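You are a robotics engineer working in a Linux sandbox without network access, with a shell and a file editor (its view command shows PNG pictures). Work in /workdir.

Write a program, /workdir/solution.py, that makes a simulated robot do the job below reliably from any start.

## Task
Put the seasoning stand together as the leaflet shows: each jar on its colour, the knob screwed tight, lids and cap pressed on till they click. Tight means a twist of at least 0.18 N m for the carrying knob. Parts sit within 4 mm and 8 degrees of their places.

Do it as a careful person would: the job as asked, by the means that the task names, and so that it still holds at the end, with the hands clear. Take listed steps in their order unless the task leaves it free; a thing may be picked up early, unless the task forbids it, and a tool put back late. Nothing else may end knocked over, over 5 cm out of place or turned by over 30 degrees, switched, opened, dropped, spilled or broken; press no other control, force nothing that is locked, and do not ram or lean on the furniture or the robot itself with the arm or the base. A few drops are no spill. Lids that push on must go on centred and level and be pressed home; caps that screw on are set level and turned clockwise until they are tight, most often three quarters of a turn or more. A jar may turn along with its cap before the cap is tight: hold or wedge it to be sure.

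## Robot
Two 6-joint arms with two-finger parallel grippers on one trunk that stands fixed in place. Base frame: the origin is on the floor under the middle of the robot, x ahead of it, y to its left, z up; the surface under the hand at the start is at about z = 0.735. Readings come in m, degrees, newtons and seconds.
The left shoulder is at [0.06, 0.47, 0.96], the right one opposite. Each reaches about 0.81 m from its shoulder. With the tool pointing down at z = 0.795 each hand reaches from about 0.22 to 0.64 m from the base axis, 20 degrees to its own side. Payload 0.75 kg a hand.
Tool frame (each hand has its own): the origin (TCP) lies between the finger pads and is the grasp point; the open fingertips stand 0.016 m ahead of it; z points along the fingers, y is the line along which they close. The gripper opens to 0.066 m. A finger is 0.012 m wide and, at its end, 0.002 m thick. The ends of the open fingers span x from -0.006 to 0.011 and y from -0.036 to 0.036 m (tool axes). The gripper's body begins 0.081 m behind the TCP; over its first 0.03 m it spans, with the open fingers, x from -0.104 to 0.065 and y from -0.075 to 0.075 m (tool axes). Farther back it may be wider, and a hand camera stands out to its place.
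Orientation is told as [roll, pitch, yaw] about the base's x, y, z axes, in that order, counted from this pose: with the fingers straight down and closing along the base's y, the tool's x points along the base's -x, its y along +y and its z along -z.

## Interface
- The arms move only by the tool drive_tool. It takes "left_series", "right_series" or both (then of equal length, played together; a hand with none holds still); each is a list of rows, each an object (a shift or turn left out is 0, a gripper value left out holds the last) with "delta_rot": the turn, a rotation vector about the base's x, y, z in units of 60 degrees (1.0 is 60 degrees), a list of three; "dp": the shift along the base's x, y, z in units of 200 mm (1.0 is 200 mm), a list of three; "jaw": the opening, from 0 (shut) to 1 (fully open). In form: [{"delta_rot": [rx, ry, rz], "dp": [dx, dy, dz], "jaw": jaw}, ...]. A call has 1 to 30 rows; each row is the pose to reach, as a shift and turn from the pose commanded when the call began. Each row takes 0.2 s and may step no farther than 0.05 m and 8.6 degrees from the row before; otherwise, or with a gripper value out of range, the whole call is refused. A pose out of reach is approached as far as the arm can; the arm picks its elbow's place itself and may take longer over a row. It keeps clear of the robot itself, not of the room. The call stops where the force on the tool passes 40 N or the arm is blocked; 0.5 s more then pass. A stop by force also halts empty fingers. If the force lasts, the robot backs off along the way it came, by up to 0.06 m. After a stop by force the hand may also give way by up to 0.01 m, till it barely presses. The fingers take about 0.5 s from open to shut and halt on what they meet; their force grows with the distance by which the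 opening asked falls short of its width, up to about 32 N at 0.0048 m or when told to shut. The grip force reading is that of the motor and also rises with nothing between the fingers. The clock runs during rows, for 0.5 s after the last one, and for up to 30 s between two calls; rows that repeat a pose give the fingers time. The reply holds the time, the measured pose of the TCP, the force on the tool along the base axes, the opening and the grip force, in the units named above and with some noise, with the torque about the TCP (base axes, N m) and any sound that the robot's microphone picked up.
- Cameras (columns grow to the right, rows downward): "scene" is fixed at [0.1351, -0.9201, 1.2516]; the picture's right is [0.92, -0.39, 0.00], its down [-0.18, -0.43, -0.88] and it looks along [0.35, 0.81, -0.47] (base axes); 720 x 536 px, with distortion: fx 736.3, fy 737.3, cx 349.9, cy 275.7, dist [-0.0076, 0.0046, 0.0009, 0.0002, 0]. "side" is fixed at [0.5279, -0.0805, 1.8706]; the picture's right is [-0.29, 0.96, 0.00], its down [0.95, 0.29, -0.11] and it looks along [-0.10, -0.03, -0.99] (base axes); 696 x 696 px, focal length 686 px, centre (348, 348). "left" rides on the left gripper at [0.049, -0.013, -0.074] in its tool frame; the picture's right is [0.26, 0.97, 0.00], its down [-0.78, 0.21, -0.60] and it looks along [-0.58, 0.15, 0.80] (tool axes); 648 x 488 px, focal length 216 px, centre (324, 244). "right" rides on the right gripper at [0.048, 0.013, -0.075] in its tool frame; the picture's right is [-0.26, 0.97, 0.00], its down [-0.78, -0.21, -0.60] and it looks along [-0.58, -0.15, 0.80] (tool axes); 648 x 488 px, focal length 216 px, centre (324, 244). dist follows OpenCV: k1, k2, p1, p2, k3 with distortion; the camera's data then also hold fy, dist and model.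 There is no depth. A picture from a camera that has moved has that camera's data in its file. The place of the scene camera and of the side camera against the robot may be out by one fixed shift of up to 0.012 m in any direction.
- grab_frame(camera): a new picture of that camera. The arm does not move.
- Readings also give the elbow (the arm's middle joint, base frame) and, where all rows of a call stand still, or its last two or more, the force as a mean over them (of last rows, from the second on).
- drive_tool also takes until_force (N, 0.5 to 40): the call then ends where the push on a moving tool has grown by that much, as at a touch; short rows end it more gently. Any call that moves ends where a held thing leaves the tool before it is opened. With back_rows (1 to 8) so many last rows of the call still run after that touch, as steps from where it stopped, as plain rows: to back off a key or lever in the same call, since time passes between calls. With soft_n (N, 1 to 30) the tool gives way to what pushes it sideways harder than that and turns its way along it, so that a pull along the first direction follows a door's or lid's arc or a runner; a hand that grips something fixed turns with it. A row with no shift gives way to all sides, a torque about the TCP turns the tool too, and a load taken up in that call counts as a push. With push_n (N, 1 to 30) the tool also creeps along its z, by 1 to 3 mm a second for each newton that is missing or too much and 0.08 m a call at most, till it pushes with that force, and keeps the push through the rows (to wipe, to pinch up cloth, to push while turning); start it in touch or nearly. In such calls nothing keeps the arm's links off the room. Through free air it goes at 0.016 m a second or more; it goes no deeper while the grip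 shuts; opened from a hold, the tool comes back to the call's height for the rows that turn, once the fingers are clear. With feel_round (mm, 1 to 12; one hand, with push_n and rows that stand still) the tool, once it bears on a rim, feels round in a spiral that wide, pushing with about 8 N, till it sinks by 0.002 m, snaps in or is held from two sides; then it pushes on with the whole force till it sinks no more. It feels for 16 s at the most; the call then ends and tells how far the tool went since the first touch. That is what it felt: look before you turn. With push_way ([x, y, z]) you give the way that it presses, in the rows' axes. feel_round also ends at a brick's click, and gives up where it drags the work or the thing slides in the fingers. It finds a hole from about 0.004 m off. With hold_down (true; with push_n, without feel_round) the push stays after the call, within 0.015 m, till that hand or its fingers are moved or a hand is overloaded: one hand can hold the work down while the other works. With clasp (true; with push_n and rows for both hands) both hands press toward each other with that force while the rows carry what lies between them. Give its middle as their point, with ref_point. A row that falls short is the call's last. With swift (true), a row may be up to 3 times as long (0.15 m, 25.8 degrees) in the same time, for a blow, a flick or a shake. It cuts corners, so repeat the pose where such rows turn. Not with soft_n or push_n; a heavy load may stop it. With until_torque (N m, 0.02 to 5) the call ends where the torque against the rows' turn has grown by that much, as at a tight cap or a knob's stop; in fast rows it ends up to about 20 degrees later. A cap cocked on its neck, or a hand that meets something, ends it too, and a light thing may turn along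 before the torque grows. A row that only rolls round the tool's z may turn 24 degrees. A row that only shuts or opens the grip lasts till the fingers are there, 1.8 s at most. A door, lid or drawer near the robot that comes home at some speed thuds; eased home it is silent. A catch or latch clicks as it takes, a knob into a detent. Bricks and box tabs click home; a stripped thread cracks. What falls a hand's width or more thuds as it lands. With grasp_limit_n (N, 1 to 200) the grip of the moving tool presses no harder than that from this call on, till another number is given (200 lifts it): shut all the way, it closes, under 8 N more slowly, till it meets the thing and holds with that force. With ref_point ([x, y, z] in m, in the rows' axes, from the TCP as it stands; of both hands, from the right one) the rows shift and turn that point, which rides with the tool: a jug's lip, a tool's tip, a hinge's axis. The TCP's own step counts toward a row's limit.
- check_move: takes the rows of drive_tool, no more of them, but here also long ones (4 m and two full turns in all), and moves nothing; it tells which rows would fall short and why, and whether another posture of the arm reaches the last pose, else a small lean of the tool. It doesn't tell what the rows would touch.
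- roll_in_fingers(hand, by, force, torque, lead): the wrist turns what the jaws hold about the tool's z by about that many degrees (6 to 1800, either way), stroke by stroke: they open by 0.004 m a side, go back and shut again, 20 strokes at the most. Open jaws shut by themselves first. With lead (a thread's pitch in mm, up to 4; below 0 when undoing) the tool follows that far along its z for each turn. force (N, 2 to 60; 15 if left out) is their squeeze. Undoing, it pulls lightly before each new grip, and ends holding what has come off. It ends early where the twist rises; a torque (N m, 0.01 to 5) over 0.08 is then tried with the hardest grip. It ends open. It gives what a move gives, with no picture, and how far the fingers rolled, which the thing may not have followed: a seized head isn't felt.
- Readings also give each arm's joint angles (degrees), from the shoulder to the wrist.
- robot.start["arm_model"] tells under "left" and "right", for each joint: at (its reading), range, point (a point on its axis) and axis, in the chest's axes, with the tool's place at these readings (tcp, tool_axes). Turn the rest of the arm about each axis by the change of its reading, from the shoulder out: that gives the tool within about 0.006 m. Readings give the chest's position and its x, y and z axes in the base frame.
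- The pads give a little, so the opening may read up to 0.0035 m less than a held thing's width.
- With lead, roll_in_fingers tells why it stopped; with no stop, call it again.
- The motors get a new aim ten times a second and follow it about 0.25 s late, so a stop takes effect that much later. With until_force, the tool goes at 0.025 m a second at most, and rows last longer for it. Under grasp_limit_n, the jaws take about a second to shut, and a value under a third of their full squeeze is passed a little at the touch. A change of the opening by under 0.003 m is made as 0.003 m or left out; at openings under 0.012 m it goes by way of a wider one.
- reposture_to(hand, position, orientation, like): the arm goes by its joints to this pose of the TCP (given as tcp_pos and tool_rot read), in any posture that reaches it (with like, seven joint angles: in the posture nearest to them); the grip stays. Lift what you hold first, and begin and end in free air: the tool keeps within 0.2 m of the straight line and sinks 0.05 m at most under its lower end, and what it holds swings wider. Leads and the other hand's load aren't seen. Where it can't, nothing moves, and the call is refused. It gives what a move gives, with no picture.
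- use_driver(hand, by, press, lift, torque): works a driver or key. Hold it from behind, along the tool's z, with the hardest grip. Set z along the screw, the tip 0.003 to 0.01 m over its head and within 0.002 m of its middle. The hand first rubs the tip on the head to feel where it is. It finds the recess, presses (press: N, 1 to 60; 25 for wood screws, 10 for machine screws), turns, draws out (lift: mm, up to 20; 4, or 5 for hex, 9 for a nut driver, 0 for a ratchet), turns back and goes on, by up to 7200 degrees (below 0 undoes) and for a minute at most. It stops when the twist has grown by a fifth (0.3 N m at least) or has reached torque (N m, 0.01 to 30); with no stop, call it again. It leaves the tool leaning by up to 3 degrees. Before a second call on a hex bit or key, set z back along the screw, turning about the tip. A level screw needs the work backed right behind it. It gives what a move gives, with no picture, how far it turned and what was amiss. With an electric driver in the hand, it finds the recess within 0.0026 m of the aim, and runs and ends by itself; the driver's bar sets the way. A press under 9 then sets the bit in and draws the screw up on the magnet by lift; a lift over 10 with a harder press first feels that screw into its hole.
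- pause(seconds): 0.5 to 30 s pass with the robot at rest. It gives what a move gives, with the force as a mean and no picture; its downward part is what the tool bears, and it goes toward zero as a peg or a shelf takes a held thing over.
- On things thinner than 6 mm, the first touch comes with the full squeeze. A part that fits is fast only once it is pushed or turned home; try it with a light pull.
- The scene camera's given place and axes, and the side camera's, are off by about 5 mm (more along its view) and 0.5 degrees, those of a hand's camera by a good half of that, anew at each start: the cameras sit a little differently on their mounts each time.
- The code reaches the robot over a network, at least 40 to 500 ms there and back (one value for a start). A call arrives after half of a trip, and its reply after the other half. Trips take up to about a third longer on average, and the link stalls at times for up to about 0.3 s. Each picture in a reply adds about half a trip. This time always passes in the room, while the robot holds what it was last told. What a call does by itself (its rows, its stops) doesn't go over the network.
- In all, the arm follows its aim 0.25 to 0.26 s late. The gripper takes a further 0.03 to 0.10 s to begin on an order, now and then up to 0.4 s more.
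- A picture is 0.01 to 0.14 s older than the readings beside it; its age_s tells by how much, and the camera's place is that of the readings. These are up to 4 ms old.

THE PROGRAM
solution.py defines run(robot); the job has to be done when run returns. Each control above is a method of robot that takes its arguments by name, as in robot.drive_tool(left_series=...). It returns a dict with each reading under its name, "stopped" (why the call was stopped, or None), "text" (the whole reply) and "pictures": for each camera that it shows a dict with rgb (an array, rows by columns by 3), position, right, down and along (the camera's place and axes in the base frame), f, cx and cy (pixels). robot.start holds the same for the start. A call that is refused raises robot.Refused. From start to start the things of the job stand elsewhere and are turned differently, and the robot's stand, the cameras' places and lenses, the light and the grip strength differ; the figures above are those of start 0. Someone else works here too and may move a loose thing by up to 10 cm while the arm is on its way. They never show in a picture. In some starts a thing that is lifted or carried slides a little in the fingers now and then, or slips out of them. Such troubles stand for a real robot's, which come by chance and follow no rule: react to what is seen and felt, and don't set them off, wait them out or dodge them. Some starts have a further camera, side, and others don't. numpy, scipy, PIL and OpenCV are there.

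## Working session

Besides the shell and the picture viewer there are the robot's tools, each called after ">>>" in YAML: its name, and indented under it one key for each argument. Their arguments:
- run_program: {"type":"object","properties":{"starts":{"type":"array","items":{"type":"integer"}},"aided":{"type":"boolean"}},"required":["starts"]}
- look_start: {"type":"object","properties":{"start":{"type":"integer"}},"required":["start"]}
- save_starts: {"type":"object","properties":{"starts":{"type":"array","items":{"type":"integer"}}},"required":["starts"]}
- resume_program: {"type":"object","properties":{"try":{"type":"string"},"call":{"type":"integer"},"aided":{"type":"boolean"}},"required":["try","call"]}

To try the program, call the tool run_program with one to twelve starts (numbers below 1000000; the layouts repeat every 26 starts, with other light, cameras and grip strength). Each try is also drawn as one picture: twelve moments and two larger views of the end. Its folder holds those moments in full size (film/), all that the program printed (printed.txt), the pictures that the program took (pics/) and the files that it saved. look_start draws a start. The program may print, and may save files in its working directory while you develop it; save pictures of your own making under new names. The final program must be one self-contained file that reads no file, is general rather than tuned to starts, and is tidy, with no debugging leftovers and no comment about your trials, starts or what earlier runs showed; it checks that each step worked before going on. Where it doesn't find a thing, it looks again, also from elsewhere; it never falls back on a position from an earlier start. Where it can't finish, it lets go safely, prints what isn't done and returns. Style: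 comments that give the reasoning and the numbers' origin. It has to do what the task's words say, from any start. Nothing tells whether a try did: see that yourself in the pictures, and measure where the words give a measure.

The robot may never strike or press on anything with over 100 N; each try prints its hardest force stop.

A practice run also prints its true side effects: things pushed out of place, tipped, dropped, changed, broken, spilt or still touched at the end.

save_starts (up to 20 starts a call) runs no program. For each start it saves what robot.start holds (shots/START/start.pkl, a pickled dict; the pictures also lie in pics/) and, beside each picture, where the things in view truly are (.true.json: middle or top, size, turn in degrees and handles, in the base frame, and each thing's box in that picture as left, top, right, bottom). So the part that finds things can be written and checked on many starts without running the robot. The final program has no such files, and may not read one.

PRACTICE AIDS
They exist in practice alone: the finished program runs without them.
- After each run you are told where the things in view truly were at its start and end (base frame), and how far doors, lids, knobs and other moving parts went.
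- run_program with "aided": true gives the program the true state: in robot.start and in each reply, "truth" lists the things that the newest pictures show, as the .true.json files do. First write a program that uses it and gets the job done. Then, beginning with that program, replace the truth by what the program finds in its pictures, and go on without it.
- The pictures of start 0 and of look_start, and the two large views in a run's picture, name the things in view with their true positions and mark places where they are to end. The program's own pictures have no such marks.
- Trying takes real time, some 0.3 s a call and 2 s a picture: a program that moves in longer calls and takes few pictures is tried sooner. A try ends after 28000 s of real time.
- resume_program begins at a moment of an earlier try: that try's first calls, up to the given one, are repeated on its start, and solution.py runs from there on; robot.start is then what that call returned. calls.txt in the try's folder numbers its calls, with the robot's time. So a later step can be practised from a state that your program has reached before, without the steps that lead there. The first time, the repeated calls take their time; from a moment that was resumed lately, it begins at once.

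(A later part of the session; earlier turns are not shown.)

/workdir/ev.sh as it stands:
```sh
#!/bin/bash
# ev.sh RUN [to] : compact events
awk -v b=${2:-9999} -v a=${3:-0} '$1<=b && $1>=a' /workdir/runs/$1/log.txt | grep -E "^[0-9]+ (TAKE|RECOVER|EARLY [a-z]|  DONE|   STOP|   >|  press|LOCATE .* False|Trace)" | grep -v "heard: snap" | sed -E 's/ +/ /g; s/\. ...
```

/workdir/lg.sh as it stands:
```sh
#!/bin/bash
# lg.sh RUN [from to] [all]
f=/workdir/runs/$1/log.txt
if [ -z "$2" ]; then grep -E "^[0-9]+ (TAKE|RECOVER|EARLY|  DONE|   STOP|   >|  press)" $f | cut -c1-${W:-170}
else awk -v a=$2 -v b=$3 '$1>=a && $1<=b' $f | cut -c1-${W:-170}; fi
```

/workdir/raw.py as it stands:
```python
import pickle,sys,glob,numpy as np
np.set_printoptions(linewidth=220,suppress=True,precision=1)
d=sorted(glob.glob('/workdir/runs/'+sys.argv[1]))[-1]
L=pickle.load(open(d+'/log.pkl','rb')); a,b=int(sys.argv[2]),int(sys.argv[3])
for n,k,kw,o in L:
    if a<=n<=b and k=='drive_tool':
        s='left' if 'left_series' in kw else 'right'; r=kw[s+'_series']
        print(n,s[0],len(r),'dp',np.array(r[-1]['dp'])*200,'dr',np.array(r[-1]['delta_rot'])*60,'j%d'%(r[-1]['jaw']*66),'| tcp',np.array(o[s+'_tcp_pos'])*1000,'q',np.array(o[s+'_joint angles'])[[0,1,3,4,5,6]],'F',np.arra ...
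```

>>> run_program:
  starts: [26,28,30,32,33,35,36,38,39,41,43,47]
  aided: true

```text
start 26: the simulator could not run this start; take another

start 28: the program ran to its end; ended at 1335 s after 878 calls; force stops 0; side effects: sn sugar is still touched; picture: runs/018_start28/film.png
truly, at the start (base frame, m): bamboo spacer middle [0.377, -0.146, 0.75], turned 29.0 degrees; bamboo guard plate middle [0.595, 0.329, 0.763], turned -90.0 degrees; chilli jar middle [0.422, -0.211, 0.78], turned -21.0 degrees; sugar jar middle [0.33, -0.338, 0.76], turned -95.0 degrees; peanut jar middle [0.553, -0.197, 0.78], turned 160.0 degrees; pickle jar middle [0.539, -0.332, 0.78], turned -161.0 degrees; bamboo spoon middle [0.445, 0.419, 0.796], turned -90.0 degrees; bamboo spoon middle [0.445, 0.359, 0.796], turned -90.0 degrees; bamboo spoon middle [0.445, 0.299, 0.796], turned -90.0 degrees; bamboo spoon middle [0.445, 0.239, 0.796], turned -90.0 degrees; toothpick pot middle [0.597, 0.09, 0.78], turned -74.0 degrees; carrying knob middle [0.51, -0.131, 0.79], turned -90.0 degrees; jar lid middle [0.602, -0.038, 0.757], turned -176.0 degrees; jar lid middle [0.625, -0.121, 0.757], turned -90.0 degrees; jar lid middle [0.625, -0.211, 0.757], turned -90.0 degrees; jar lid middle [0.623, -0.364, 0.757], turned -136.0 degrees
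truly, at the end (base frame, m): bamboo spacer middle [0.475, 0.061, 0.78], turned 101.0 degrees; bamboo guard plate middle [0.476, 0.061, 0.797], turned -89.0 degrees; chilli jar middle [0.44, 0.115, 0.79], turned -9.0 degrees; sugar jar middle [0.417, 0.012, 0.835], turned 104.0 degrees; peanut jar middle [0.509, 0.118, 0.79], turned 174.0 degrees; pickle jar middle [0.513, 0.006, 0.79], turned -141.0 degrees; bamboo spoon middle [0.445, 0.419, 0.796], turned -90.0 degrees; bamboo spoon middle [0.445, 0.359, 0.796], turned -90.0 degrees; bamboo spoon middle [0.445, 0.299, 0.796], turned -90.0 degrees; bamboo spoon middle [0.445, 0.239, 0.796], turned -90.0 degrees; toothpick pot middle [0.597, 0.09, 0.78], turned -74.0 degrees; carrying knob middle [0.476, 0.061, 0.845], turned -84.0 degrees; jar lid middle [0.296, 0.182, 0.747], turned -108.0 degrees; jar lid middle [0.625, -0.121, 0.757], turned -90.0 degrees; jar lid middle [0.625, -0.211, 0.757], turned -90.0 degrees; jar lid middle [0.624, -0.364, 0.757], turned -136.0 degrees
Setback: the sugar jar doesn't go in
Setback: the base isn't seen where it was
Setback: the base isn't seen where it was
Setback: the base isn't seen where it was
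Setback: the base isn't seen where it was
olution.py", line 2171, in g
    r=f(*a,**k)
  File "solution.py", line 2070, in bring
    recover(world, trouble, goal)
    ~~~~~~~^^^^^^^^^^^^^^^^^^^^^^
  File "solution.py", line 2170, in g
    if before: before(*a,**k)
               ~~~~~~^^^^^^^^
  File "solution.py", line 2187, in _rec
    if len(STAT)>5: raise KeyboardInterrupt
                    ^^^^^^^^^^^^^^^^^^^^^^^
KeyboardInterrupt

done 6 calls 878 real 3414 cpu 219

start 30: the simulator could not run this start; take another

start 32: the simulator could not run this start; take another

start 33: the simulator could not run this start; take another

start 35: the program ran to its end; ended at 1773 s after 1245 calls; force stops 1, the hardest at 40 N; side effects: sn lid chilli is still touched; picture: runs/018_start35/film.png
truly, at the start (base frame, m): bamboo spacer middle [0.411, -0.256, 0.76], turned -168.0 degrees; bamboo guard plate middle [0.595, 0.179, 0.763], turned -90.0 degrees; chilli jar middle [0.344, -0.332, 0.77], turned 110.0 degrees; sugar jar middle [0.474, -0.591, 0.76], turned -3.0 degrees; peanut jar middle [0.528, -0.361, 0.78], turned -90.0 degrees; pickle jar middle [0.528, -0.451, 0.78], turned -90.0 degrees; bamboo spoon middle [0.445, 0.269, 0.796], turned -90.0 degrees; bamboo spoon middle [0.445, 0.209, 0.796], turned -90.0 degrees; bamboo spoon middle [0.445, 0.149, 0.796], turned -90.0 degrees; bamboo spoon middle [0.445, 0.089, 0.796], turned -90.0 degrees; toothpick pot middle [0.656, 0.017, 0.78], turned 145.0 degrees; carrying knob middle [0.51, -0.281, 0.79], turned -90.0 degrees; jar lid middle [0.625, -0.181, 0.757], turned -90.0 degrees; jar lid middle [0.649, -0.261, 0.757], turned 43.0 degrees; jar lid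 middle [0.608, -0.35, 0.757], turned -170.0 degrees; jar lid middle [0.622, -0.492, 0.757], turned -73.0 degrees
truly, at the end (base frame, m): bamboo spacer middle [0.481, -0.106, 0.78], turned -171.0 degrees; bamboo guard plate middle [0.482, -0.106, 0.797], turned -91.0 degrees; chilli jar middle [0.447, -0.049, 0.79], turned 65.0 degrees; sugar jar middle [0.448, -0.16, 0.79], turned 40.0 degrees; peanut jar middle [0.517, -0.05, 0.79], turned -79.0 degrees; pickle jar middle [0.517, -0.161, 0.79], turned -8.0 degrees; bamboo spoon middle [0.445, 0.269, 0.796], turned -90.0 degrees; bamboo spoon middle [0.445, 0.209, 0.796], turned -90.0 degrees; bamboo spoon middle [0.445, 0.149, 0.796], turned -90.0 degrees; bamboo spoon middle [0.445, 0.089, 0.796], turned -90.0 degrees; toothpick pot middle [0.656, 0.017, 0.78], turned 145.0 degrees; carrying knob middle [0.482, -0.105, 0.845], turned -65.0 degrees; jar lid middle [0.439, -0.166, 0.845], turned -82.0 degrees; jar lid middle [0.447, -0.049, 0.83], turned 107.0 degrees; jar lid middle [0.517, -0.161, 0.83], turned -161.0 degrees; jar lid middle [0.517, -0.05, 0.83], turned -32.0 degrees
Setback: the lid 2 doesn't go in
Setback: the lid 2 doesn't go in
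Setback: the lid 2 doesn't go in
Setback: the lid 3 doesn't go in
Setback: the lid 3 doesn't go in
olution.py", line 2171, in g
    r=f(*a,**k)
  File "solution.py", line 2070, in bring
    recover(world, trouble, goal)
    ~~~~~~~^^^^^^^^^^^^^^^^^^^^^^
  File "solution.py", line 2170, in g
    if before: before(*a,**k)
               ~~~~~~^^^^^^^^
  File "solution.py", line 2187, in _rec
    if len(STAT)>5: raise KeyboardInterrupt
                    ^^^^^^^^^^^^^^^^^^^^^^^
KeyboardInterrupt

done 10 calls 1245 real 4543 cpu 250

start 36: the simulator could not run this start; take another

start 38: the program ran to its end; ended at 1965 s after 1135 calls; force stops 1, the hardest at 40 N; side effects: sn lid pickle is still touched; picture: runs/018_start38/film.png
truly, at the start (base frame, m): bamboo spacer middle [0.487, -0.224, 0.76], turned 2.0 degrees; bamboo guard plate middle [0.595, 0.229, 0.763], turned -90.0 degrees; chilli jar middle [0.337, -0.267, 0.76], turned -87.0 degrees; sugar jar middle [0.432, -0.432, 0.78], turned -145.0 degrees; peanut jar middle [0.528, -0.311, 0.78], turned -90.0 degrees; pickle jar middle [0.535, -0.393, 0.78], turned 85.0 degrees; bamboo spoon middle [0.445, 0.319, 0.796], turned -90.0 degrees; bamboo spoon middle [0.445, 0.259, 0.796], turned -90.0 degrees; bamboo spoon middle [0.445, 0.199, 0.796], turned -90.0 degrees; bamboo spoon middle [0.445, 0.139, 0.796], turned -90.0 degrees; toothpick pot middle [0.628, 0.04, 0.78], turned -53.0 degrees; carrying knob middle [0.554, -0.223, 0.76], turned -127.0 degrees; jar lid middle [0.625, -0.131, 0.757], turned -90.0 degrees; jar lid middle [0.625, -0.221, 0.757], turned -90.0 degrees; jar lid middle [0.625, -0.311, 0.757], turned -90.0 degrees; jar lid middle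 [0.619, -0.447, 0.757], turned -138.0 degrees
truly, at the end (base frame, m): bamboo spacer middle [0.439, -0.104, 0.78], turned 14.0 degrees; bamboo guard plate middle [0.438, -0.105, 0.797], turned -92.0 degrees; chilli jar middle [0.404, -0.047, 0.79], turned 90.0 degrees; sugar jar middle [0.403, -0.159, 0.79], turned -102.0 degrees; peanut jar middle [0.475, -0.048, 0.79], turned -71.0 degrees; pickle jar middle [0.471, -0.162, 0.79], turned 156.0 degrees; bamboo spoon middle [0.445, 0.319, 0.796], turned -90.0 degrees; bamboo spoon middle [0.445, 0.259, 0.796], turned -90.0 degrees; bamboo spoon middle [0.445, 0.199, 0.796], turned -90.0 degrees; bamboo spoon middle [0.445, 0.139, 0.796], turned -90.0 degrees; toothpick pot middle [0.628, 0.04, 0.78], turned -53.0 degrees; carrying knob middle [0.439, -0.104, 0.845], turned 135.0 degrees; jar lid middle [0.625, -0.131, 0.757], turned -90.0 degrees; jar lid middle [0.625, -0.221, 0.757], turned -90.0 degrees; jar lid middle [0.427, -0.071, 0.826], turned 1.0 degrees; jar lid middle [0.479, -0.033, 0.837], turned -72.0 degrees
Setback: the lid 4 doesn't go in
Setback: the lid 4 doesn't go in
Setback: the lid 4 doesn't go in
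Setback: the base isn't seen where it was
Setback: the peanut jar isn't seen where it was
olution.py", line 2171, in g
    r=f(*a,**k)
  File "solution.py", line 2070, in bring
    recover(world, trouble, goal)
    ~~~~~~~^^^^^^^^^^^^^^^^^^^^^^
  File "solution.py", line 2170, in g
    if before: before(*a,**k)
               ~~~~~~^^^^^^^^
  File "solution.py", line 2187, in _rec
    if len(STAT)>5: raise KeyboardInterrupt
                    ^^^^^^^^^^^^^^^^^^^^^^^
KeyboardInterrupt

done 7 calls 1135 real 4702 cpu 275

start 39: the simulator could not run this start; take another

start 41: the simulator could not run this start; take another

start 43: the simulator could not run this start; take another

start 47: the program did not end by itself; ended at 45 s after 30 calls; force stops 0; side effects: none; picture: runs/018_start47/film.png
truly, at the start (base frame, m): bamboo spacer middle [0.5, -0.377, 0.76], turned 155.0 degrees; bamboo guard plate middle [0.595, 0.229, 0.763], turned -90.0 degrees; chilli jar middle [0.454, -0.296, 0.78], turned -2.0 degrees; sugar jar middle [0.418, -0.532, 0.76], turned 178.0 degrees; peanut jar middle [0.365, -0.233, 0.77], turned 42.0 degrees; pickle jar middle [0.514, -0.452, 0.78], turned -73.0 degrees; bamboo spoon middle [0.445, 0.319, 0.796], turned -90.0 degrees; bamboo spoon middle [0.445, 0.259, 0.796], turned -90.0 degrees; bamboo spoon middle [0.445, 0.199, 0.796], turned -90.0 degrees; bamboo spoon middle [0.445, 0.139, 0.796], turned -90.0 degrees; toothpick pot middle [0.637, 0.042, 0.78], turned 113.0 degrees; carrying knob middle [0.51, -0.231, 0.79], turned -90.0 degrees; jar lid middle [0.616, -0.117, 0.757], turned -117.0 degrees; jar lid middle [0.649, -0.225, 0.757], turned -97.0 degrees; jar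 lid middle [0.611, -0.331, 0.757], turned 6.0 degrees; jar lid middle [0.635, -0.475, 0.757], turned -96.0 degrees
truly, at the end (base frame, m): bamboo spacer middle [0.5, -0.377, 0.76], turned 155.0 degrees; bamboo guard plate middle [0.595, 0.229, 0.763], turned -90.0 degrees; chilli jar middle [0.454, -0.296, 0.78], turned -2.0 degrees; sugar jar middle [0.418, -0.532, 0.76], turned 178.0 degrees; peanut jar middle [0.365, -0.233, 0.77], turned 42.0 degrees; pickle jar middle [0.514, -0.452, 0.78], turned -73.0 degrees; bamboo spoon middle [0.445, 0.319, 0.796], turned -90.0 degrees; bamboo spoon middle [0.445, 0.259, 0.796], turned -90.0 degrees; bamboo spoon middle [0.445, 0.199, 0.796], turned -90.0 degrees; bamboo spoon middle [0.445, 0.139, 0.796], turned -90.0 degrees; toothpick pot middle [0.637, 0.042, 0.78], turned 113.0 degrees; carrying knob middle [0.51, -0.231, 0.79], turned -90.0 degrees; jar lid middle [0.616, -0.117, 0.757], turned -117.0 degrees; jar lid middle [0.649, -0.225, 0.757], turned -97.0 degrees; jar lid middle [0.611, -0.331, 0.757], turned 6.0 degrees; jar lid middle [0.635, -0.475, 0.757], turned -96.0 degrees
```

```bash
cd /workdir; ls -d runs/018*; ls runs/018_start47 | head -20; cat runs/018_start47/printed.txt | tail -5; tail -3 runs/018_start47/log.txt; free -m; cat /sys/fs/cgroup/memory.max /sys/fs/cgroup/memory.events 2>/dev/null; df -h /workdir | tail -1; du -sh runs; /usr/bin/time -v python -c "import solution" 2>&1 | grep -E "Maximum|Elapsed"
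```

```text
runs/018_start26
runs/018_start28
runs/018_start30
runs/018_start32
runs/018_start33
runs/018_start35
runs/018_start36
runs/018_start38
runs/018_start39
runs/018_start41
runs/018_start43
runs/018_start47
calls.txt
film
film.png
log.txt
pics
printed.txt
s0003.jpg
s0005.jpg
s0007.jpg
s0009.jpg
s0011.jpg
s0013.jpg
s0015.jpg
s0017.jpg
s0019.jpg
s0021.jpg
s0024.jpg
s0026.jpg
s0028.jpg
s0030.jpg
30 LOCATE cap True [621. -51. 755.] axis [-0.01, -0.01, 1.0] 
30   best pickle jar 0.50
30 LOCATE pickle jar True [ 510. -453.  781.] axis [0.0, 0.04, 1.0]  TRUE d[ 4.  1. -1.] tilt 0 yaw -73.0
               total        used        free      shared  buff/cache   available
Mem:            3984         344        3668          13         190        3640
Swap:              0           0           0
/dev/vda        252G  6.4G   75G   8% /
4.6G	runs
```

```bash
cd /workdir && W=150 ./ev.sh 018_start28 | tail -22; echo; W=150 ./ev.sh 018_start35 | tail -32
```

```text
401 TAKE chilli jar(z1.0): right @58] pitch 7 q[39 25 105 -8 40 -2] cost 4.0 to [335 -0 735] z1.0
419 DONE chilli jar foot [-142.3 -50.4 -11 ] tilt [2.2 1.2] |B [-7.6 16.2 0 ] yaw 2.1 T[-1 3 1] tilt 0
419 TAKE chilli jar(z1.0): left @58] pitch 7 q[-58 44 73 -2 56 -14] cost 2.1 to [439 109 758] z1.0
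454 DONE chilli jar foot [-34 55.5 10 ] tilt [0.4 -0.8] |B [-7.8 15.7 0 ] yaw 2.1 T[-1 5 0] tilt 0
454 TAKE sugar jar(z-0.0): right @58] pitch -66 q[50 18 142 -61 32 110] cost 6.9 to [441 -3 758] z1.0
484 RECOVER the sugar jar doesn't go in []
492 DONE sugar jar foot [-161.9 -292.9 -9.3] tilt [0.1 -0.6] |B [-26.6 14 0 ] yaw -0.1 T[2 2 -1] tilt 0
492 TAKE sugar jar(z1.0): right @58] pitch 7 q[46 12 131 -1 28 0] cost 2.4 to [421 -4 758] z1.0
550 RECOVER the base isn't seen where it was ['base', 'base']
558 DONE sugar jar foot [-167.8 7.2 -9 ] tilt [0.8 -0.4] |B [-25 17.1 0 ] yaw -0.2 T[1 5 -1] tilt 0
563 TAKE sugar jar(z1.0): right @58] pitch 14 q[68 48 66 -3 50 9] cost 2.4 to [417 -1 758] z1.0
577 RECOVER the base isn't seen where it was ['base', 'base']
584 DONE sugar jar foot [-112.4 -174.7 -9.8] tilt [0.6 -0.7] |B [-32 17.1 0 ] yaw 0.3 T[2 5 -0] tilt 0
589 TAKE sugar jar(z1.0): right @65] pitch 14 q[53 24 109 -3 31 10] cost 2.4 to [423 -3 758] z1.0
725 RECOVER the base isn't seen where it was ['base', 'base']
733 DONE sugar jar foot [-127.5 6.5 -3.7] tilt [1.8 -0.6] |B [-22.4 14.1 0 ] yaw -1.2 T[-7 10 -6] tilt 0
738 TAKE sugar jar(z1.0): right @58] pitch 21 q[66 47 69 -9 43 26] cost 2.6 to [419 -2 758] z1.0
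810 RECOVER the base isn't seen where it was ['base', 'base']
818 DONE sugar jar foot [-117.2 1.3 -8.4] tilt [0.1 -0.6] |B [-30 22.8 0 ] yaw 0.6 T[-6 5 -2] tilt 0
823 TAKE sugar jar(z1.0): right @65] pitch 21 q[64 45 70 -3 41 5] cost 2.7 to [422 -1 758] z1.0
878 RECOVER the base isn't seen where it was ['base', 'base']
878 Traceback (most recent call last):

462 press True [0.2 0.2 -7.3] F [5 6 -1]
465 DONE lid 4 foot [34.8 56.9 71.5] tilt [-0 0.7] |B [-0.2 -2.1 0 ] yaw -0.4 T[-2 0 1] tilt 0
465 TAKE lid 1(z1.0): right @20] pitch 7 q[13 51 65 -0 57 -5] cost 2.8 to [518 -166 818] z1.0
490 press True [0.1 0.6 -9.5] F [10 6 -1]
493 DONE lid 1 foot [36.3 -58.5 72.7] tilt [0.8 -1.6] |B [-2.7 -7.9 0 ] yaw -9.6 T[12 14 -0] tilt 0
493 TAKE lid 2(z1.0): right @19] pitch 14 q[21 57 56 -5 49 5] cost 3.3 to [455 -50 818] z1.0
603 RECOVER the lid 2 doesn't go in []
610 DONE lid 2 foot [-149 -72.8 -12.1] tilt [1 1.4] |B [-0.1 -1.5 0 ] yaw -0.3 T[-2 -1 2] tilt 0
610 TAKE lid 2(z1.0): right @20] pitch 0 q[48 32 107 -3 44 2] cost 2.7 to [444 -56 817] z1.0
714 RECOVER the lid 2 doesn't go in []
721 DONE lid 2 foot [-147.9 -71.7 -14.4] tilt [-1.3 2.7] |B [-0.3 -1 0 ] yaw -0.5 T[-4 -2 4] tilt 0
721 TAKE lid 2(z1.0): right @20] pitch 7 q[48 29 113 -2 33 -29] cost 3.0 to [444 -55 817] z1.0
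825 RECOVER the lid 2 doesn't go in []
832 DONE lid 2 foot [-148.9 -133.7 -13 ] tilt [2 1.7] |B [-0.2 -0.9 0 ] yaw -0.4 T[-3 -2 3] tilt 0
832 TAKE lid 2(z1.0): right @20] pitch -7 q[42 30 110 -4 49 -4] cost 3.0 to [444 -55 817] z1.0
898 press False [3.4 -1.3 -3.2] F [1 1 0]
909 press False [2.5 -1 -2.3] F [4 5 1]
919 STOP 3 (right hand): the force on the tool passed its limit at 40 N 
920 press False [4.9 -0.9 -2.3] F [10 12 4]
925 DONE lid 2 foot [-34.1 55.7 72.6] tilt [1.9 -5.9] |B [-0.8 0.1 0 ] yaw -0.4 T[-1 -1 4] tilt 9
925 TAKE lid 2(z1.0): right @20] pitch -7 q[49 52 48 -4 79 -74] cost 4.4 to [449 -50 818] z1.0
954 press True [-1 2.8 -9.8] F [10 11 1]
957 DONE lid 2 foot [-35 55 72.4] tilt [2.5 -5.7] |B [-1 -0.1 0 ] yaw -0.4 T[-2 2 0] tilt 0
957 TAKE lid 3(z1.0): right @20] pitch 21 q[27 58 53 3 48 -7] cost 3.7 to [446 -161 818] z1.0
982 RECOVER the lid 3 doesn't go in []
989 DONE lid 3 foot [-149.5 105.1 -10.7] tilt [0.6 -1.2] |B [0.5 -0.4 0 ] yaw -0.5 T[-3 -1 0] tilt 0
989 TAKE lid 3(z1.0): right @20] pitch 0 q[60 53 63 -2 63 -2] cost 2.5 to [439 -166 818] z1.0
1120 RECOVER the lid 3 doesn't go in []
1128 DONE lid 3 foot [-151.1 -138.6 -12.1] tilt [2.6 1.5] |B [0.1 -1 0 ] yaw -0.3 T[-2 -0 2] tilt 0
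1128 TAKE lid 3(z1.0): right @20] pitch -7 q[40 30 111 -1 49 7] cost 2.6 to [439 -166 818] z1.0
1245 RECOVER the lid 3 doesn't go in []
1245 Traceback (most recent call last):
```

```bash
cd /workdir && for s in 26 30 32 33 36 39 41 43; do echo $s: $(ls runs/018_start$s | wc -l) $(ls runs/018_start$s | head -4) $(tail -n1 runs/018_start$s/log.txt 2>/dev/null | cut -c1-80); done; dmesg 2>/dev/null | tail -5; OMP_NUM_THREADS=1 python -c "
import resource,time;t=time.time()
import solution
print(time.time()-t,resource.getrusage(0).ru_maxrss/1e3)"; ./lg.sh 018_start28 454 560 | grep -v "^[0-9]* *look" | cut -c1-140 | head -70
```

```text
26: 18 log.txt pics printed.txt s0003.jpg 30 LOCATE pickle jar True [ 526. -415. 781.] axis [-0.01, -0.02, 1.0] TRUE d[-
30: 18 log.txt pics printed.txt s0003.jpg 30 LOCATE pickle jar True [ 555. -439. 780.] axis [0.0, -0.01, 1.0] TRUE d[ 7.
32: 18 log.txt pics printed.txt s0003.jpg 30 LOCATE pickle jar True [ 529. -452. 781.] axis [-0.02, 0.02, 1.0] TRUE d[ 3
33: 18 log.txt pics printed.txt s0003.jpg 30 LOCATE pickle jar True [ 523. -205. 781.] axis [0.02, 0.01, 1.0] TRUE d[ 5.
36: 18 log.txt pics printed.txt s0003.jpg 30 LOCATE lid 4 True [ 626. -407. 758.] axis [0.01, 0.01, 1.0] TRUE d[ 2. 2.
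39: 18 log.txt pics printed.txt s0003.jpg 30 LOCATE lid 4 True [ 643. -540. 757.] axis [-0.01, -0.37, 0.93] TRUE d[ 1.
41: 18 log.txt pics printed.txt s0003.jpg 30 LOCATE pickle jar True [ 534. -348. 780.] axis [-0.01, 0.01, 1.0] TRUE d[-6
43: 18 log.txt pics printed.txt s0003.jpg 30 LOCATE pickle jar True [ 543. -447. 780.] axis [0.01, -0.01, 1.0] TRUE d[ 0
0.6033153533935547 82.672
454   DONE chilli jar foot [-34.   55.5  10. ] tilt [ 0.4 -0.8] | base foot [-7.8 15.7  0. ] tilt [0. 0.] yaw 2.1  TRUE d[-1.  5.  0.] tilt 
454 BRING sugar jar
454 TAKE sugar jar(z-0.0): right at[ 0.  0. 58.] pitch -66 q[ 50.  18. 142. -61.  32. 110.] op 66 cost 6.9 to [441.  -3. 758.] z1.0
465   held foot [-49.9  -0.8  32.7] axis [ 66.2   0.6 -23.8] 0.0491
465   carry cost 3.2 q [ 71.  65.  51. -72.  76. -66.] op 66
480     hover [ 1.3 -1.   2.5] tilt [ 0.8 -0.2]
481       sunk [-0.2  1.  -1.5] F [-3. -5.  2.]
482       sunk [ 0.1  1.1 -1.5] F [ -6. -13.   5.]
484 RECOVER the sugar jar doesn't go in []
485   carry cost 3.1 q [ 61.  53.  82. -25. 105. -18.] op 66
492   DONE sugar jar foot [-161.9 -292.9   -9.3] tilt [ 0.1 -0.6] | base foot [-26.6  14.    0. ] tilt [0. 0.] yaw -0.1  TRUE d[ 2.  2. -1.]
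492 TAKE sugar jar(z1.0): right at[ 0.  0. 58.] pitch 7 q[ 46.  12. 131.  -1.  28.   0.] op 66 cost 2.4 to [421.  -4. 758.] z1.0
502   held foot [ 9.9  0.  66.5] axis [ -7.2  -0.2 -82.8] 0.049
502   carry cost 0.7 q [55. 52. 51. -3. 67. 11.] op 66
507     hover [ 0.1 -0.   3.2] tilt [-1.3  0.3]
508       sunk [ 0.1  1.1 -1.3] F [1. 1. 5.]
509       sunk [ 0.2  1.2 -1.3] F [-7. -9.  5.]
513     hover [-0.6  0.2  1.8] tilt [-0.1  0.1]
514       sunk [ 0.8  1.4 -1.2] F [2. 3. 2.]
515       sunk [ 1.1  1.6 -2.5] F [-2. -3.  3.]
516   in plate [ 1.2  0.1 -3.1] foot [ 9.9 -0.6 66.6] axis [ -7.2   0.4 -82.8]
528     hover [ 6.1  7.9 32.3] tilt [-0.5 -1.4]
529       sunk [ 8.5 10.9 32.6] F [ 3.  4. 16.]
543     hover [ 8.2  9.4 32.6] tilt [ 0.3 -1.8]
544       sunk [10.6 13.4 33.1] F [ 4.  4. 27.]
550 RECOVER the base isn't seen where it was ['base', 'base']
551   carry cost 0.5 q [ 66.  40.  84.   7.  28. -15.] op 66
558   DONE sugar jar foot [-167.8    7.2   -9. ] tilt [ 0.8 -0.4] | base foot [-25.   17.1   0. ] tilt [0. 0.] yaw -0.2  TRUE d[ 1.  5. -1.]
```

```bash
cd /workdir && cat mont.py; ./lg.sh 018_start28 474 530 | cut -c1-140; python raw.py 018_start28 478 530 | cut -c1-175; python mont.py 018_start28 "(479,520)" 4
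```

```text
import sys,glob,cv2,numpy as np
d=sorted(glob.glob('/workdir/runs/'+sys.argv[1]))[-1]; fs=sorted(glob.glob(d+'/s*.jpg'))
sel=eval(sys.argv[2]) if len(sys.argv)>2 else None
if isinstance(sel,slice): fs=fs[sel]
elif isinstance(sel,tuple): fs=[f for f in fs if sel[0]<=int(f[-8:-4])<=sel[1]]
elif sel: fs=[f for f in fs if int(f[-8:-4]) in sel]
n=int(sys.argv[3]) if len(sys.argv)>3 else 3
ims=[cv2.imread(f) for f in fs]; print(len(ims)); ims+=[0*ims[0]]*(-len(ims)%n)
M=np.vstack([np.hstack(ims[i:i+n]) for i in range(0,len(ims),n)]); k=min(1,1800/M.shape[1],1800/M.shape[0])
cv2.imwrite('/workdir/v/a.png',cv2.resize(M,None,fx=k,fy=k,interpolation=cv2.INTER_AREA))
476         look base 79/172 plate 43/315 bench 98/327 sugar jar 87/163
480         look base 78/169 plate 43/306 bench 98/324 sugar jar 86/163
480     hover [ 1.3 -1.   2.5] tilt [ 0.8 -0.2]
481       sunk [-0.2  1.  -1.5] F [-3. -5.  2.]
482       sunk [ 0.1  1.1 -1.5] F [ -6. -13.   5.]
483         look base 80/163 plate 46/308 bench 98/324 sugar jar 85/163
484 RECOVER the sugar jar doesn't go in []
485   carry cost 3.1 q [ 61.  53.  82. -25. 105. -18.] op 66
487         look base 0/0 plate 0/0 bench 96/70 sugar jar 87/164
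492         look base 0/0 plate 0/0 bench 96/105 sugar jar 80/120
492   DONE sugar jar foot [-161.9 -292.9   -9.3] tilt [ 0.1 -0.6] | base foot [-26.6  14.    0. ] tilt [0. 0.] yaw -0.1  TRUE d[ 2.  2. -1.]
492 TAKE sugar jar(z1.0): right at[ 0.  0. 58.] pitch 7 q[ 46.  12. 131.  -1.  28.   0.] op 66 cost 2.4 to [421.  -4. 758.] z1.0
494         look base 59/133 plate 45/224 bench 87/270 sugar jar 83/124
496         look base 48/144 plate 50/224 bench 84/264 sugar jar 85/142
498         look base 48/190 plate 48/230 bench 89/227 sugar jar 87/166
502         look base 54/109 plate 50/149 bench 90/207 sugar jar 86/168
502   held foot [ 9.9  0.  66.5] axis [ -7.2  -0.2 -82.8] 0.049
502   carry cost 0.7 q [55. 52. 51. -3. 67. 11.] op 66
504         look base 67/117 plate 48/472 bench 92/174 sugar jar 77/168
507         look base 82/233 plate 43/472 bench 91/154 sugar jar 80/168
507     hover [ 0.1 -0.   3.2] tilt [-1.3  0.3]
508       sunk [ 0.1  1.1 -1.3] F [1. 1. 5.]
509       sunk [ 0.2  1.2 -1.3] F [-7. -9.  5.]
510         look base 85/227 plate 45/473 bench 90/142 sugar jar 80/166
513         look base 79/228 plate 25/478 bench 91/147 sugar jar 81/167
513     hover [-0.6  0.2  1.8] tilt [-0.1  0.1]
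514       sunk [ 0.8  1.4 -1.2] F [2. 3. 2.]
515       sunk [ 1.1  1.6 -2.5] F [-2. -3.  3.]
516         look base 79/232 plate 43/484 bench 89/134 sugar jar 79/167
516   in plate [ 1.2  0.1 -3.1] foot [ 9.9 -0.6 66.6] axis [ -7.2   0.4 -82.8]
520         look base 61/249 plate 42/536 bench 89/138 sugar jar 80/170
524         look base 65/265 plate 17/542 bench 90/137 sugar jar 77/170
528         look base 67/258 plate 43/546 bench 89/138 sugar jar 78/174
528     hover [ 6.1  7.9 32.3] tilt [-0.5 -1.4]
529       sunk [ 8.5 10.9 32.6] F [ 3.  4. 16.]
530         look base 69/246 plate 38/594 bench 91/136 sugar jar 82/179
478 r 1 dp [ 2.5 -0.9  0.8] dr [-0.1  0.2  0. ] j0 | tcp [407.6  13.5 866.2] q [ 72.1  59.3  53.1 -67.6  80.8 -69. ] F [-1. -0. -3.] w49.1  
479 r 1 dp [-0.1 -0.4  0.1] dr [ 0.1 -0.  -0.2] j0 | tcp [406.6  12.5 864.6] q [ 72.1  59.3  53.1 -67.   80.9 -69.1] F [-1. -2. -4.] w49.1  
481 r 3 dp [  0.1  -0.6 -14.9] dr [-0.2  0.9  0. ] j0 | tcp [406.9  13.9 862.1] q [ 72.1  59.4  53.  -66.8  80.3 -69. ] F [-3. -5.  2.] w49.1  
482 r 3 dp [-0.1  0.2 -2.2] dr [-0.2 -0.3  0. ] j0 | tcp [407.1  14.  862.1] q [ 72.1  59.5  53.  -66.9  80.3 -69. ] F [ -6. -13.   5.] w49.1  
484 r 1 dp [-3.1  2.8 11.6] dr [ 0.1 -1.2  0. ] j0 | tcp [408.6  14.9 868.8] q [ 72.1  59.9  51.3 -67.3  81.6 -69.2] F [ -4. -15.   1.] w49.1  
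485 r 4 dp [ 4.5 -1.5 44. ] dr [ 1.6 -0.  -0.7] j0 | tcp [409.1  14.9 895.8] q [ 72.   57.3  51.1 -67.   82.7 -71.8] F [ 1.  1. -6.] w49.1  
486 r 19 dp [-118.  -243.2 -104.6] dr [  0.3   3.6 -74.3] j0 | tcp [ 292.5 -226.4  819.8] q [ 60.4  49.8  83.  -25.6 107.8 -19.5] F [-3. -5.  2.] w49.1  
488 r 5 dp [  0.4   5.8 -27. ] dr [ 0.3 -0.8  0.9] j0 | tcp [ 293.9 -225.5  793.3] q [ 60.6  53.2  81.9 -25.8 105.  -18.3] F [-3. -7.  2.] w49.1  
489 r 1 dp [ 0.  -0.2  0.4] dr [-0.1 -0.   0. ] j0 | tcp [ 293.5 -225.   793. ] q [ 60.7  53.3  81.9 -25.8 105.  -18.2] F [-3. -7.  2.] w49.1  
490 r 2 dp [0. 0. 0.] dr [0. 0. 0.] j66 | tcp [ 293.8 -225.   793.4] q [ 60.7  53.6  81.6 -25.9 105.4 -18. ] F [-3. -8.  4.] w66.0  
491 r 7 dp [ 1.6 20.7 42.5] dr [ 0.7 -0.2  0.2] j66 | tcp [ 295.1 -202.3  826.6] q [ 62.   51.7  76.7 -26.1 111.3 -19.9] F [ 4.  8. -5.] w66.0  
493 r 17 dp [ -2.1 -35.   17.2] dr [ 69.4 -27.9 -34.4] j66 | tcp [ 292.6 -235.3  854.7] q [ 45.7   3.4 129.5  -1.   37.5   0.6] F [-0.  0.  2.] w66.0  
495 r 4 dp [ -1.7  -1.8 -28.2] dr [-0.4  0.6  1.3] j66 | tcp [ 292.8 -236.5  828.6] q [ 45.3   7.5 130.8  -0.3  32.5  -1.2] F [1. 2. 3.] w66.0  
497 r 4 dp [ -1.1   4.1 -24.2] dr [-0.   0.3 -0.1] j66 | tcp [ 291.3 -233.6  804.3] q [ 45.8  11.9 131.2  -0.6  28.2  -0.4] F [ 3. -0.  3.] w66.0  
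499 r 1 dp [4.  1.5 4.3] dr [ 0.5 -1.  -0.5] j66 | tcp [ 292.4 -233.6  803.3] q [ 45.9  12.  131.2  -1.2  27.9   1. ] F [ 1.  1. -1.] w66.0  
500 r 2 dp [0. 0. 0.] dr [0. 0. 0.] j0 | tcp [ 292.  -233.3  803.4] q [ 45.8  12.  131.2  -0.8  27.9   0.6] F [-1. -0. -0.] w49.0  
501 r 4 dp [ 1.8  2.  30.3] dr [ 0.7 -0.5 -0.3] j0 | tcp [ 290.7 -234.4  827.1] q [ 45.9   7.9 130.4  -0.8  33.1   0.6] F [-1.  0. -7.] w49.0  
503 r 16 dp [119.5 243.2  55.1] dr [-0.2 -0.6 -1.3] j0 | tcp [413.7   8.2 881.2] q [54.5 49.4 46.6 -2.9 75.4 10.1] F [ -9. -13.  -2.] w49.0  
505 r 2 dp [  5.1   0.5 -10. ] dr [ 0.2 -0.5 -1. ] j0 | tcp [419.3  13.  874.2] q [54.5 50.3 46.5 -3.7 73.2 11.4] F [-2. -2.  1.] w49.0  
506 r 1 dp [-1.4 -0.1  9.2] dr [ 0.3 -0.1  0.6] j0 | tcp [418.3  11.1 873.4] q [54.5 50.3 46.5 -3.7 73.7 11.4] F [ 0. -1. -2.] w49.0  
508 r 3 dp [  0.4  -0.7 -17.2] dr [-0.9  0.6 -0.3] j0 | tcp [418.1  11.9 868.9] q [54.5 50.5 47.  -3.5 72.9 11.3] F [1. 1. 5.] w49.0  
509 r 3 dp [ 0.1 -0.  -2.5] dr [-0.  -0.1  0.1] j0 | tcp [418.2  12.  868.9] q [54.5 50.5 47.  -3.5 72.8 11.3] F [-7. -9.  5.] w49.0  
511 r 1 dp [ 3.3 -1.4 11.9] dr [0.6 1.3 0.1] j0 | tcp [418.4   9.8 871.7] q [54.  51.3 44.8 -2.2 75.5 10.5] F [-10. -13.  -2.] w49.0  
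512 r 1 dp [-1.3  1.7  6.1] dr [ 0.4 -0.7  0.2] j0 | tcp [419.4  11.4 873.1] q [53.9 51.4 44.4 -2.1 75.4 10.3] F [-3. -4. -2.] w49.0  
514 r 3 dp [  0.1  -1.1 -12.3] dr [-0.8  0.6 -0.6] j0 | tcp [420.7  12.  869.9] q [54.  51.7 44.5 -2.4 74.8 10.5] F [2. 3. 2.] w49.0  
515 r 3 dp [-0.5  0.1 -2.6] dr [-0.2  0.1  0.2] j0 | tcp [420.9  12.1 868.6] q [54.  51.8 44.6 -2.4 74.6 10.5] F [-2. -3.  3.] w49.0  
517 r 5 dp [  1.    2.  -24.8] dr [-0.3  0.6  0. ] j0 | tcp [424.2  16.2 868.3] q [53.9 52.  44.4 -2.4 73.2 10.5] F [-10. -14.  18.] w49.0  
518 r 5 dp [-0.3 -0.2  0.3] dr [-0.1  0.1 -0. ] j0 | tcp [424.6  16.7 868.3] q [53.9 52.3 43.8 -2.3 73.5 10.5] F [ -9. -12.  17.] w49.0  
519 r 5 dp [0.2 0.1 0.1] dr [-0.2  0.1  0.3] j0 | tcp [425.6  17.6 868.4] q [53.9 52.6 43.2 -2.3 73.7 10.4] F [ -9. -10.  16.] w49.0  
521 r 6 dp [ 0.3 -1.6  7.5] dr [ 1.9 -1.5 -0.5] j0 | tcp [425.5  17.1 868.6] q [53.9 50.  48.5 -2.4 68.8 10.6] F [ 5.  5. 14.] w49.0  
522 r 6 dp [-0.1 -0.4 -8. ] dr [-0.7  0.3  0.6] j0 | tcp [425.6  17.3 868.5] q [53.9 50.2 48.  -2.4 69.2 10.7] F [-7. -8. 16.] w49.0  
523 r 6 dp [0.1 0.2 0. ] dr [-0.1  0.1 -0. ] j0 | tcp [425.7  17.6 868.5] q [53.9 50.8 46.9 -2.5 70.2 10.6] F [-7. -9. 16.] w49.0  
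525 r 6 dp [-0.2 -0.4  8.4] dr [ 2.1 -1.5 -0.1] j0 | tcp [425.4  16.9 868.5] q [53.9 48.2 52.2 -2.5 65.  10.6] F [ 7. 10. 12.] w49.0  
526 r 6 dp [-0.2 -0.4 -8.1] dr [-0.5  0.4 -0. ] j0 | tcp [425.6  17.  868.4] q [53.9 48.5 51.6 -2.5 65.6 10.6] F [-6. -8. 16.] w49.0  
527 r 6 dp [0.2 0.2 0. ] dr [-0.2  0.1 -0. ] j0 | tcp [425.8  17.1 868.4] q [53.8 48.8 51.  -2.4 66.2 10.6] F [-6. -8. 15.] w49.0  
529 r 16 dp [-0.8 -1.4  0.9] dr [ 2.7 -1.8  0.2] j0 | tcp [425.8  16.6 868.5] q [53.8 45.8 57.2 -2.6 59.6 10.6] F [ 3.  4. 16.] w49.0  
14
```

View /workdir/v/a.png

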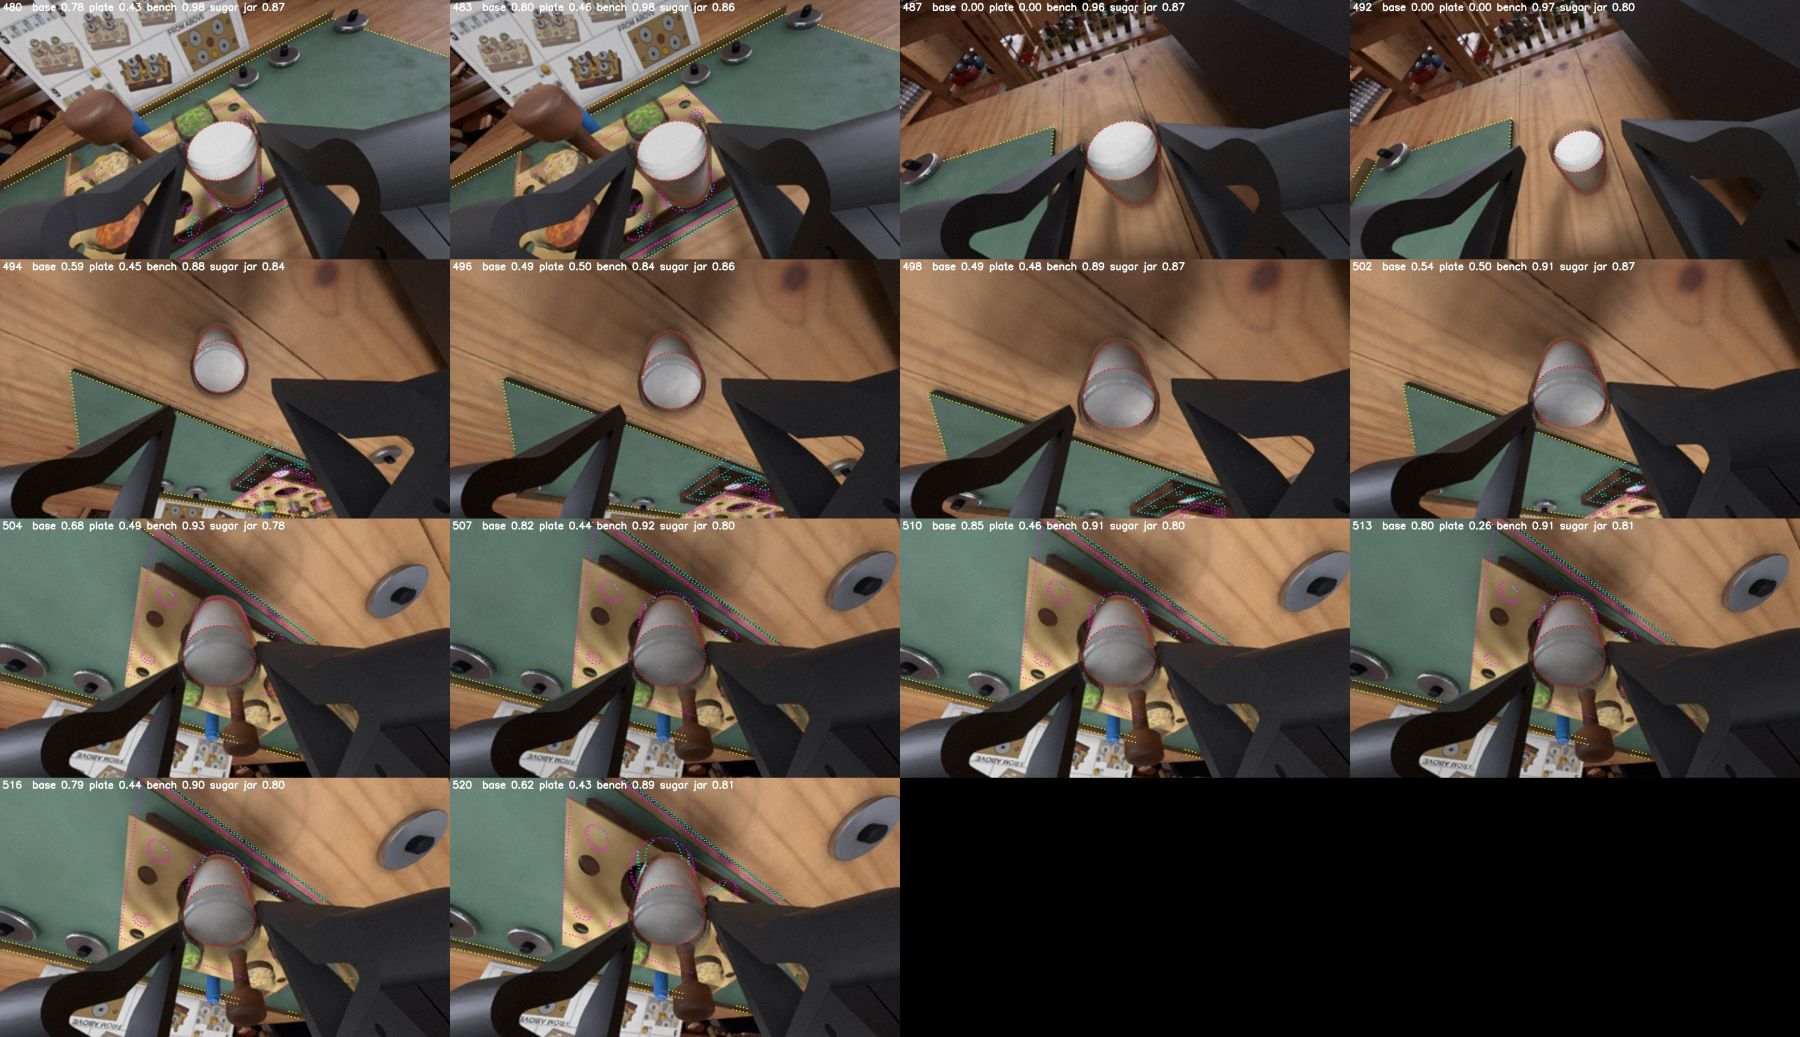

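```bash
cd /workdir && ./lg.sh 018_start28 448 476 | cut -c1-140; grep stroke runs/018_start28/log.txt | sed -E 's/ +/ /g; s/tilt \[[^]]*\]//g' | cut -c1-130 | awk 'NR%3==1'; echo; ./lg.sh 018_start35 470 530 | cut -c1-140
```

```text
448       sunk [-0.1  0.8 -2.1] F [-4.  4.  0.]
449       sunk [ 0.8 -0.1 -5.6] F [-3.  4.  1.]
450         look base 81/184 plate 88/438 bench 97/309 chilli jar 72/133
450   in base [ 1.1  0.8 -5.4] foot [ 8.6  1.1 64. ] axis [ -4.1  -1.3 -85.7]
454         look base 77/203 plate 90/577 bench 97/390 chilli jar 85/95
454   DONE chilli jar foot [-34.   55.5  10. ] tilt [ 0.4 -0.8] | base foot [-7.8 15.7  0. ] tilt [0. 0.] yaw 2.1  TRUE d[-1.  5.  0.] tilt 
454 BRING sugar jar
454 TAKE sugar jar(z-0.0): right at[ 0.  0. 58.] pitch -66 q[ 50.  18. 142. -61.  32. 110.] op 66 cost 6.9 to [441.  -3. 758.] z1.0
457         look base 0/0 plate 0/0 bench 96/71 sugar jar 71/135
459         look base 0/0 plate 0/0 bench 94/78 sugar jar 75/141
461         look base 0/0 plate 0/0 bench 94/72 sugar jar 71/161
465         look base 0/0 plate 0/0 bench 98/33 sugar jar 78/163
465   held foot [-49.9  -0.8  32.7] axis [ 66.2   0.6 -23.8] 0.0491
465   carry cost 3.2 q [ 71.  65.  51. -72.  76. -66.] op 66
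468         look base 79/108 plate 81/311 bench 98/398 sugar jar 88/163
472         look base 50/226 plate 46/309 bench 97/327 sugar jar 85/163
476         look base 79/172 plate 43/315 bench 98/327 sugar jar 87/163
142 stroke False went 109 knob foot [ 0.1 -0.1 59.8]  | yaw -0.1 | base foot [-0.2 0.6 0. ]  yaw 0.0
163 stroke False went 109 knob foot [-0.1 -0.1 58.9]  | yaw -0.1 | base foot [-0.8 2.1 0. ]  yaw 0.0
188 stroke False went 110 knob foot [-0.1 0.1 58. ]  | yaw -0.1 | base foot [-1.4 8.2 0. ]  yaw -0.5
210 stroke False went 109 knob foot [-0.1 -0.1 57. ]  | yaw -0.1 | base foot [-2.4 11.6 0. ]  yaw -0.7
232 stroke False went 109 knob foot [-0.2 -0.1 56.1]  | yaw -0.1 | base foot [-2.9 12.6 0. ]  yaw -0.8
256 stroke False went 109 knob foot [-0.1 -0.1 55.3]  | yaw -0.1 | base foot [-3.8 16. 0. ]  yaw -0.9
280 stroke False went 109 knob foot [-0.1 -0. 54.3]  | yaw -0.1 | base foot [-3.3 16.6 0. ]  yaw -1.0
302 stroke True went 37 knob foot [ 0.2 0.2 53.9]  | yaw -0.7 | base foot [-6.2 15.5 0. ]  yaw 0.5

471         look base 0/0 plate 0/0 bench 97/84 lid 1 75/161
474         look base 0/0 plate 0/0 bench 95/81 lid 1 74/135
474   held foot [ 5.8 -0.5 27.8] axis [ -5.7   2.  -83.9] 0.0145
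474   carry cost 1.2 q [33. 42. 67.  1. 65.  7.] op 31
476         look base 85/26 plate 87/409 bench 98/116 pickle jar 61/9 lid 1 73/139
480         look base 73/15 plate 87/349 bench 98/92 pickle jar 0/0 lid 1 72/140
480     hover [0.1 0.4 4.5] tilt [ 0.8 -2.2]
481       sunk [ 0.4  0.4 -3. ] F [-8. -6.  2.]
482       sunk [ 0.2  1.  -4.5] F [-3. -3.  1.]
483         look base 88/14 plate 86/358 bench 98/79 pickle jar 0/0 lid 1 72/139
483   in pickle jar [ 0.6  1.1 -4.9] foot [ 5.6 -0.5 27.9] axis [ -5.1   1.3 -84.7]
489    > heard: snap
490   press True [ 0.1  0.6 -9.5] F [10.  6. -1.]
493         look base 73/45 plate 26/459 bench 97/211
493   DONE lid 1 foot [ 36.3 -58.5  72.7] tilt [ 0.8 -1.6] | base foot [-2.7 -7.9  0. ] tilt [0. 0.] yaw -9.6  TRUE d[12. 14. -0.] tilt 0 ya
493 BRING lid 2
493 TAKE lid 2(z1.0): right at[ 0.  0. 19.] pitch 14 q[21. 57. 56. -5. 49.  5.] op 30 cost 3.3 to [455. -50. 818.] z1.0
495         look base 0/0 plate 0/0 bench 96/230 lid 2 70/141
497         look base 0/0 plate 0/0 bench 98/194 lid 2 76/151
499         look base 0/0 plate 0/0 bench 98/165 lid 2 79/159
503         look base 0/0 plate 0/0 bench 97/180 lid 2 80/135
503   held foot [ 7.4 -0.1 27. ] axis [-14.7  -0.7 -75.3] 0.0144
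503   carry cost 1.7 q [49. 41. 70. -8. 53. 16.] op 31
505         look base 57/154 plate 84/566 bench 97/256 chilli jar 76/50 lid 2 71/133
508         look base 90/173 plate 83/503 bench 95/179 chilli jar 0/0 lid 2 72/134
508     hover [-0.   0.7  3.1] tilt [-2.8 -5.1]
509       sunk [ 1.2  1.2 -1. ] F [-1. -1.  4.]
510       sunk [ 1.5  1.1 -1.2] F [-2. -2.  5.]
511         look base 90/176 plate 83/503 bench 96/152 chilli jar 0/0 lid 2 72/134
516         look base 89/175 plate 81/502 bench 96/184 chilli jar 86/23 lid 2 76/134
516     hover [0.4 0.6 5.7] tilt [-2.1 -5.3]
517       sunk [ 1.8  0.3 -0.9] F [-4. -4.  3.]
518       sunk [ 3.5  1.  -1.2] F [-4. -4.  5.]
519         look base 85/175 plate 82/492 bench 97/148 chilli jar 87/26 lid 2 71/132
524         look base 87/181 plate 81/484 bench 97/145 chilli jar 0/0 lid 2 73/132
524     hover [0.  0.  0.2] tilt [-0.7 -5.6]
525       sunk [ 2.5  1.3 -0.4] F [-4. -4.  6.]
526         look base 87/178 plate 79/488 bench 97/150 chilli jar 94/18 lid 2 73/133
```

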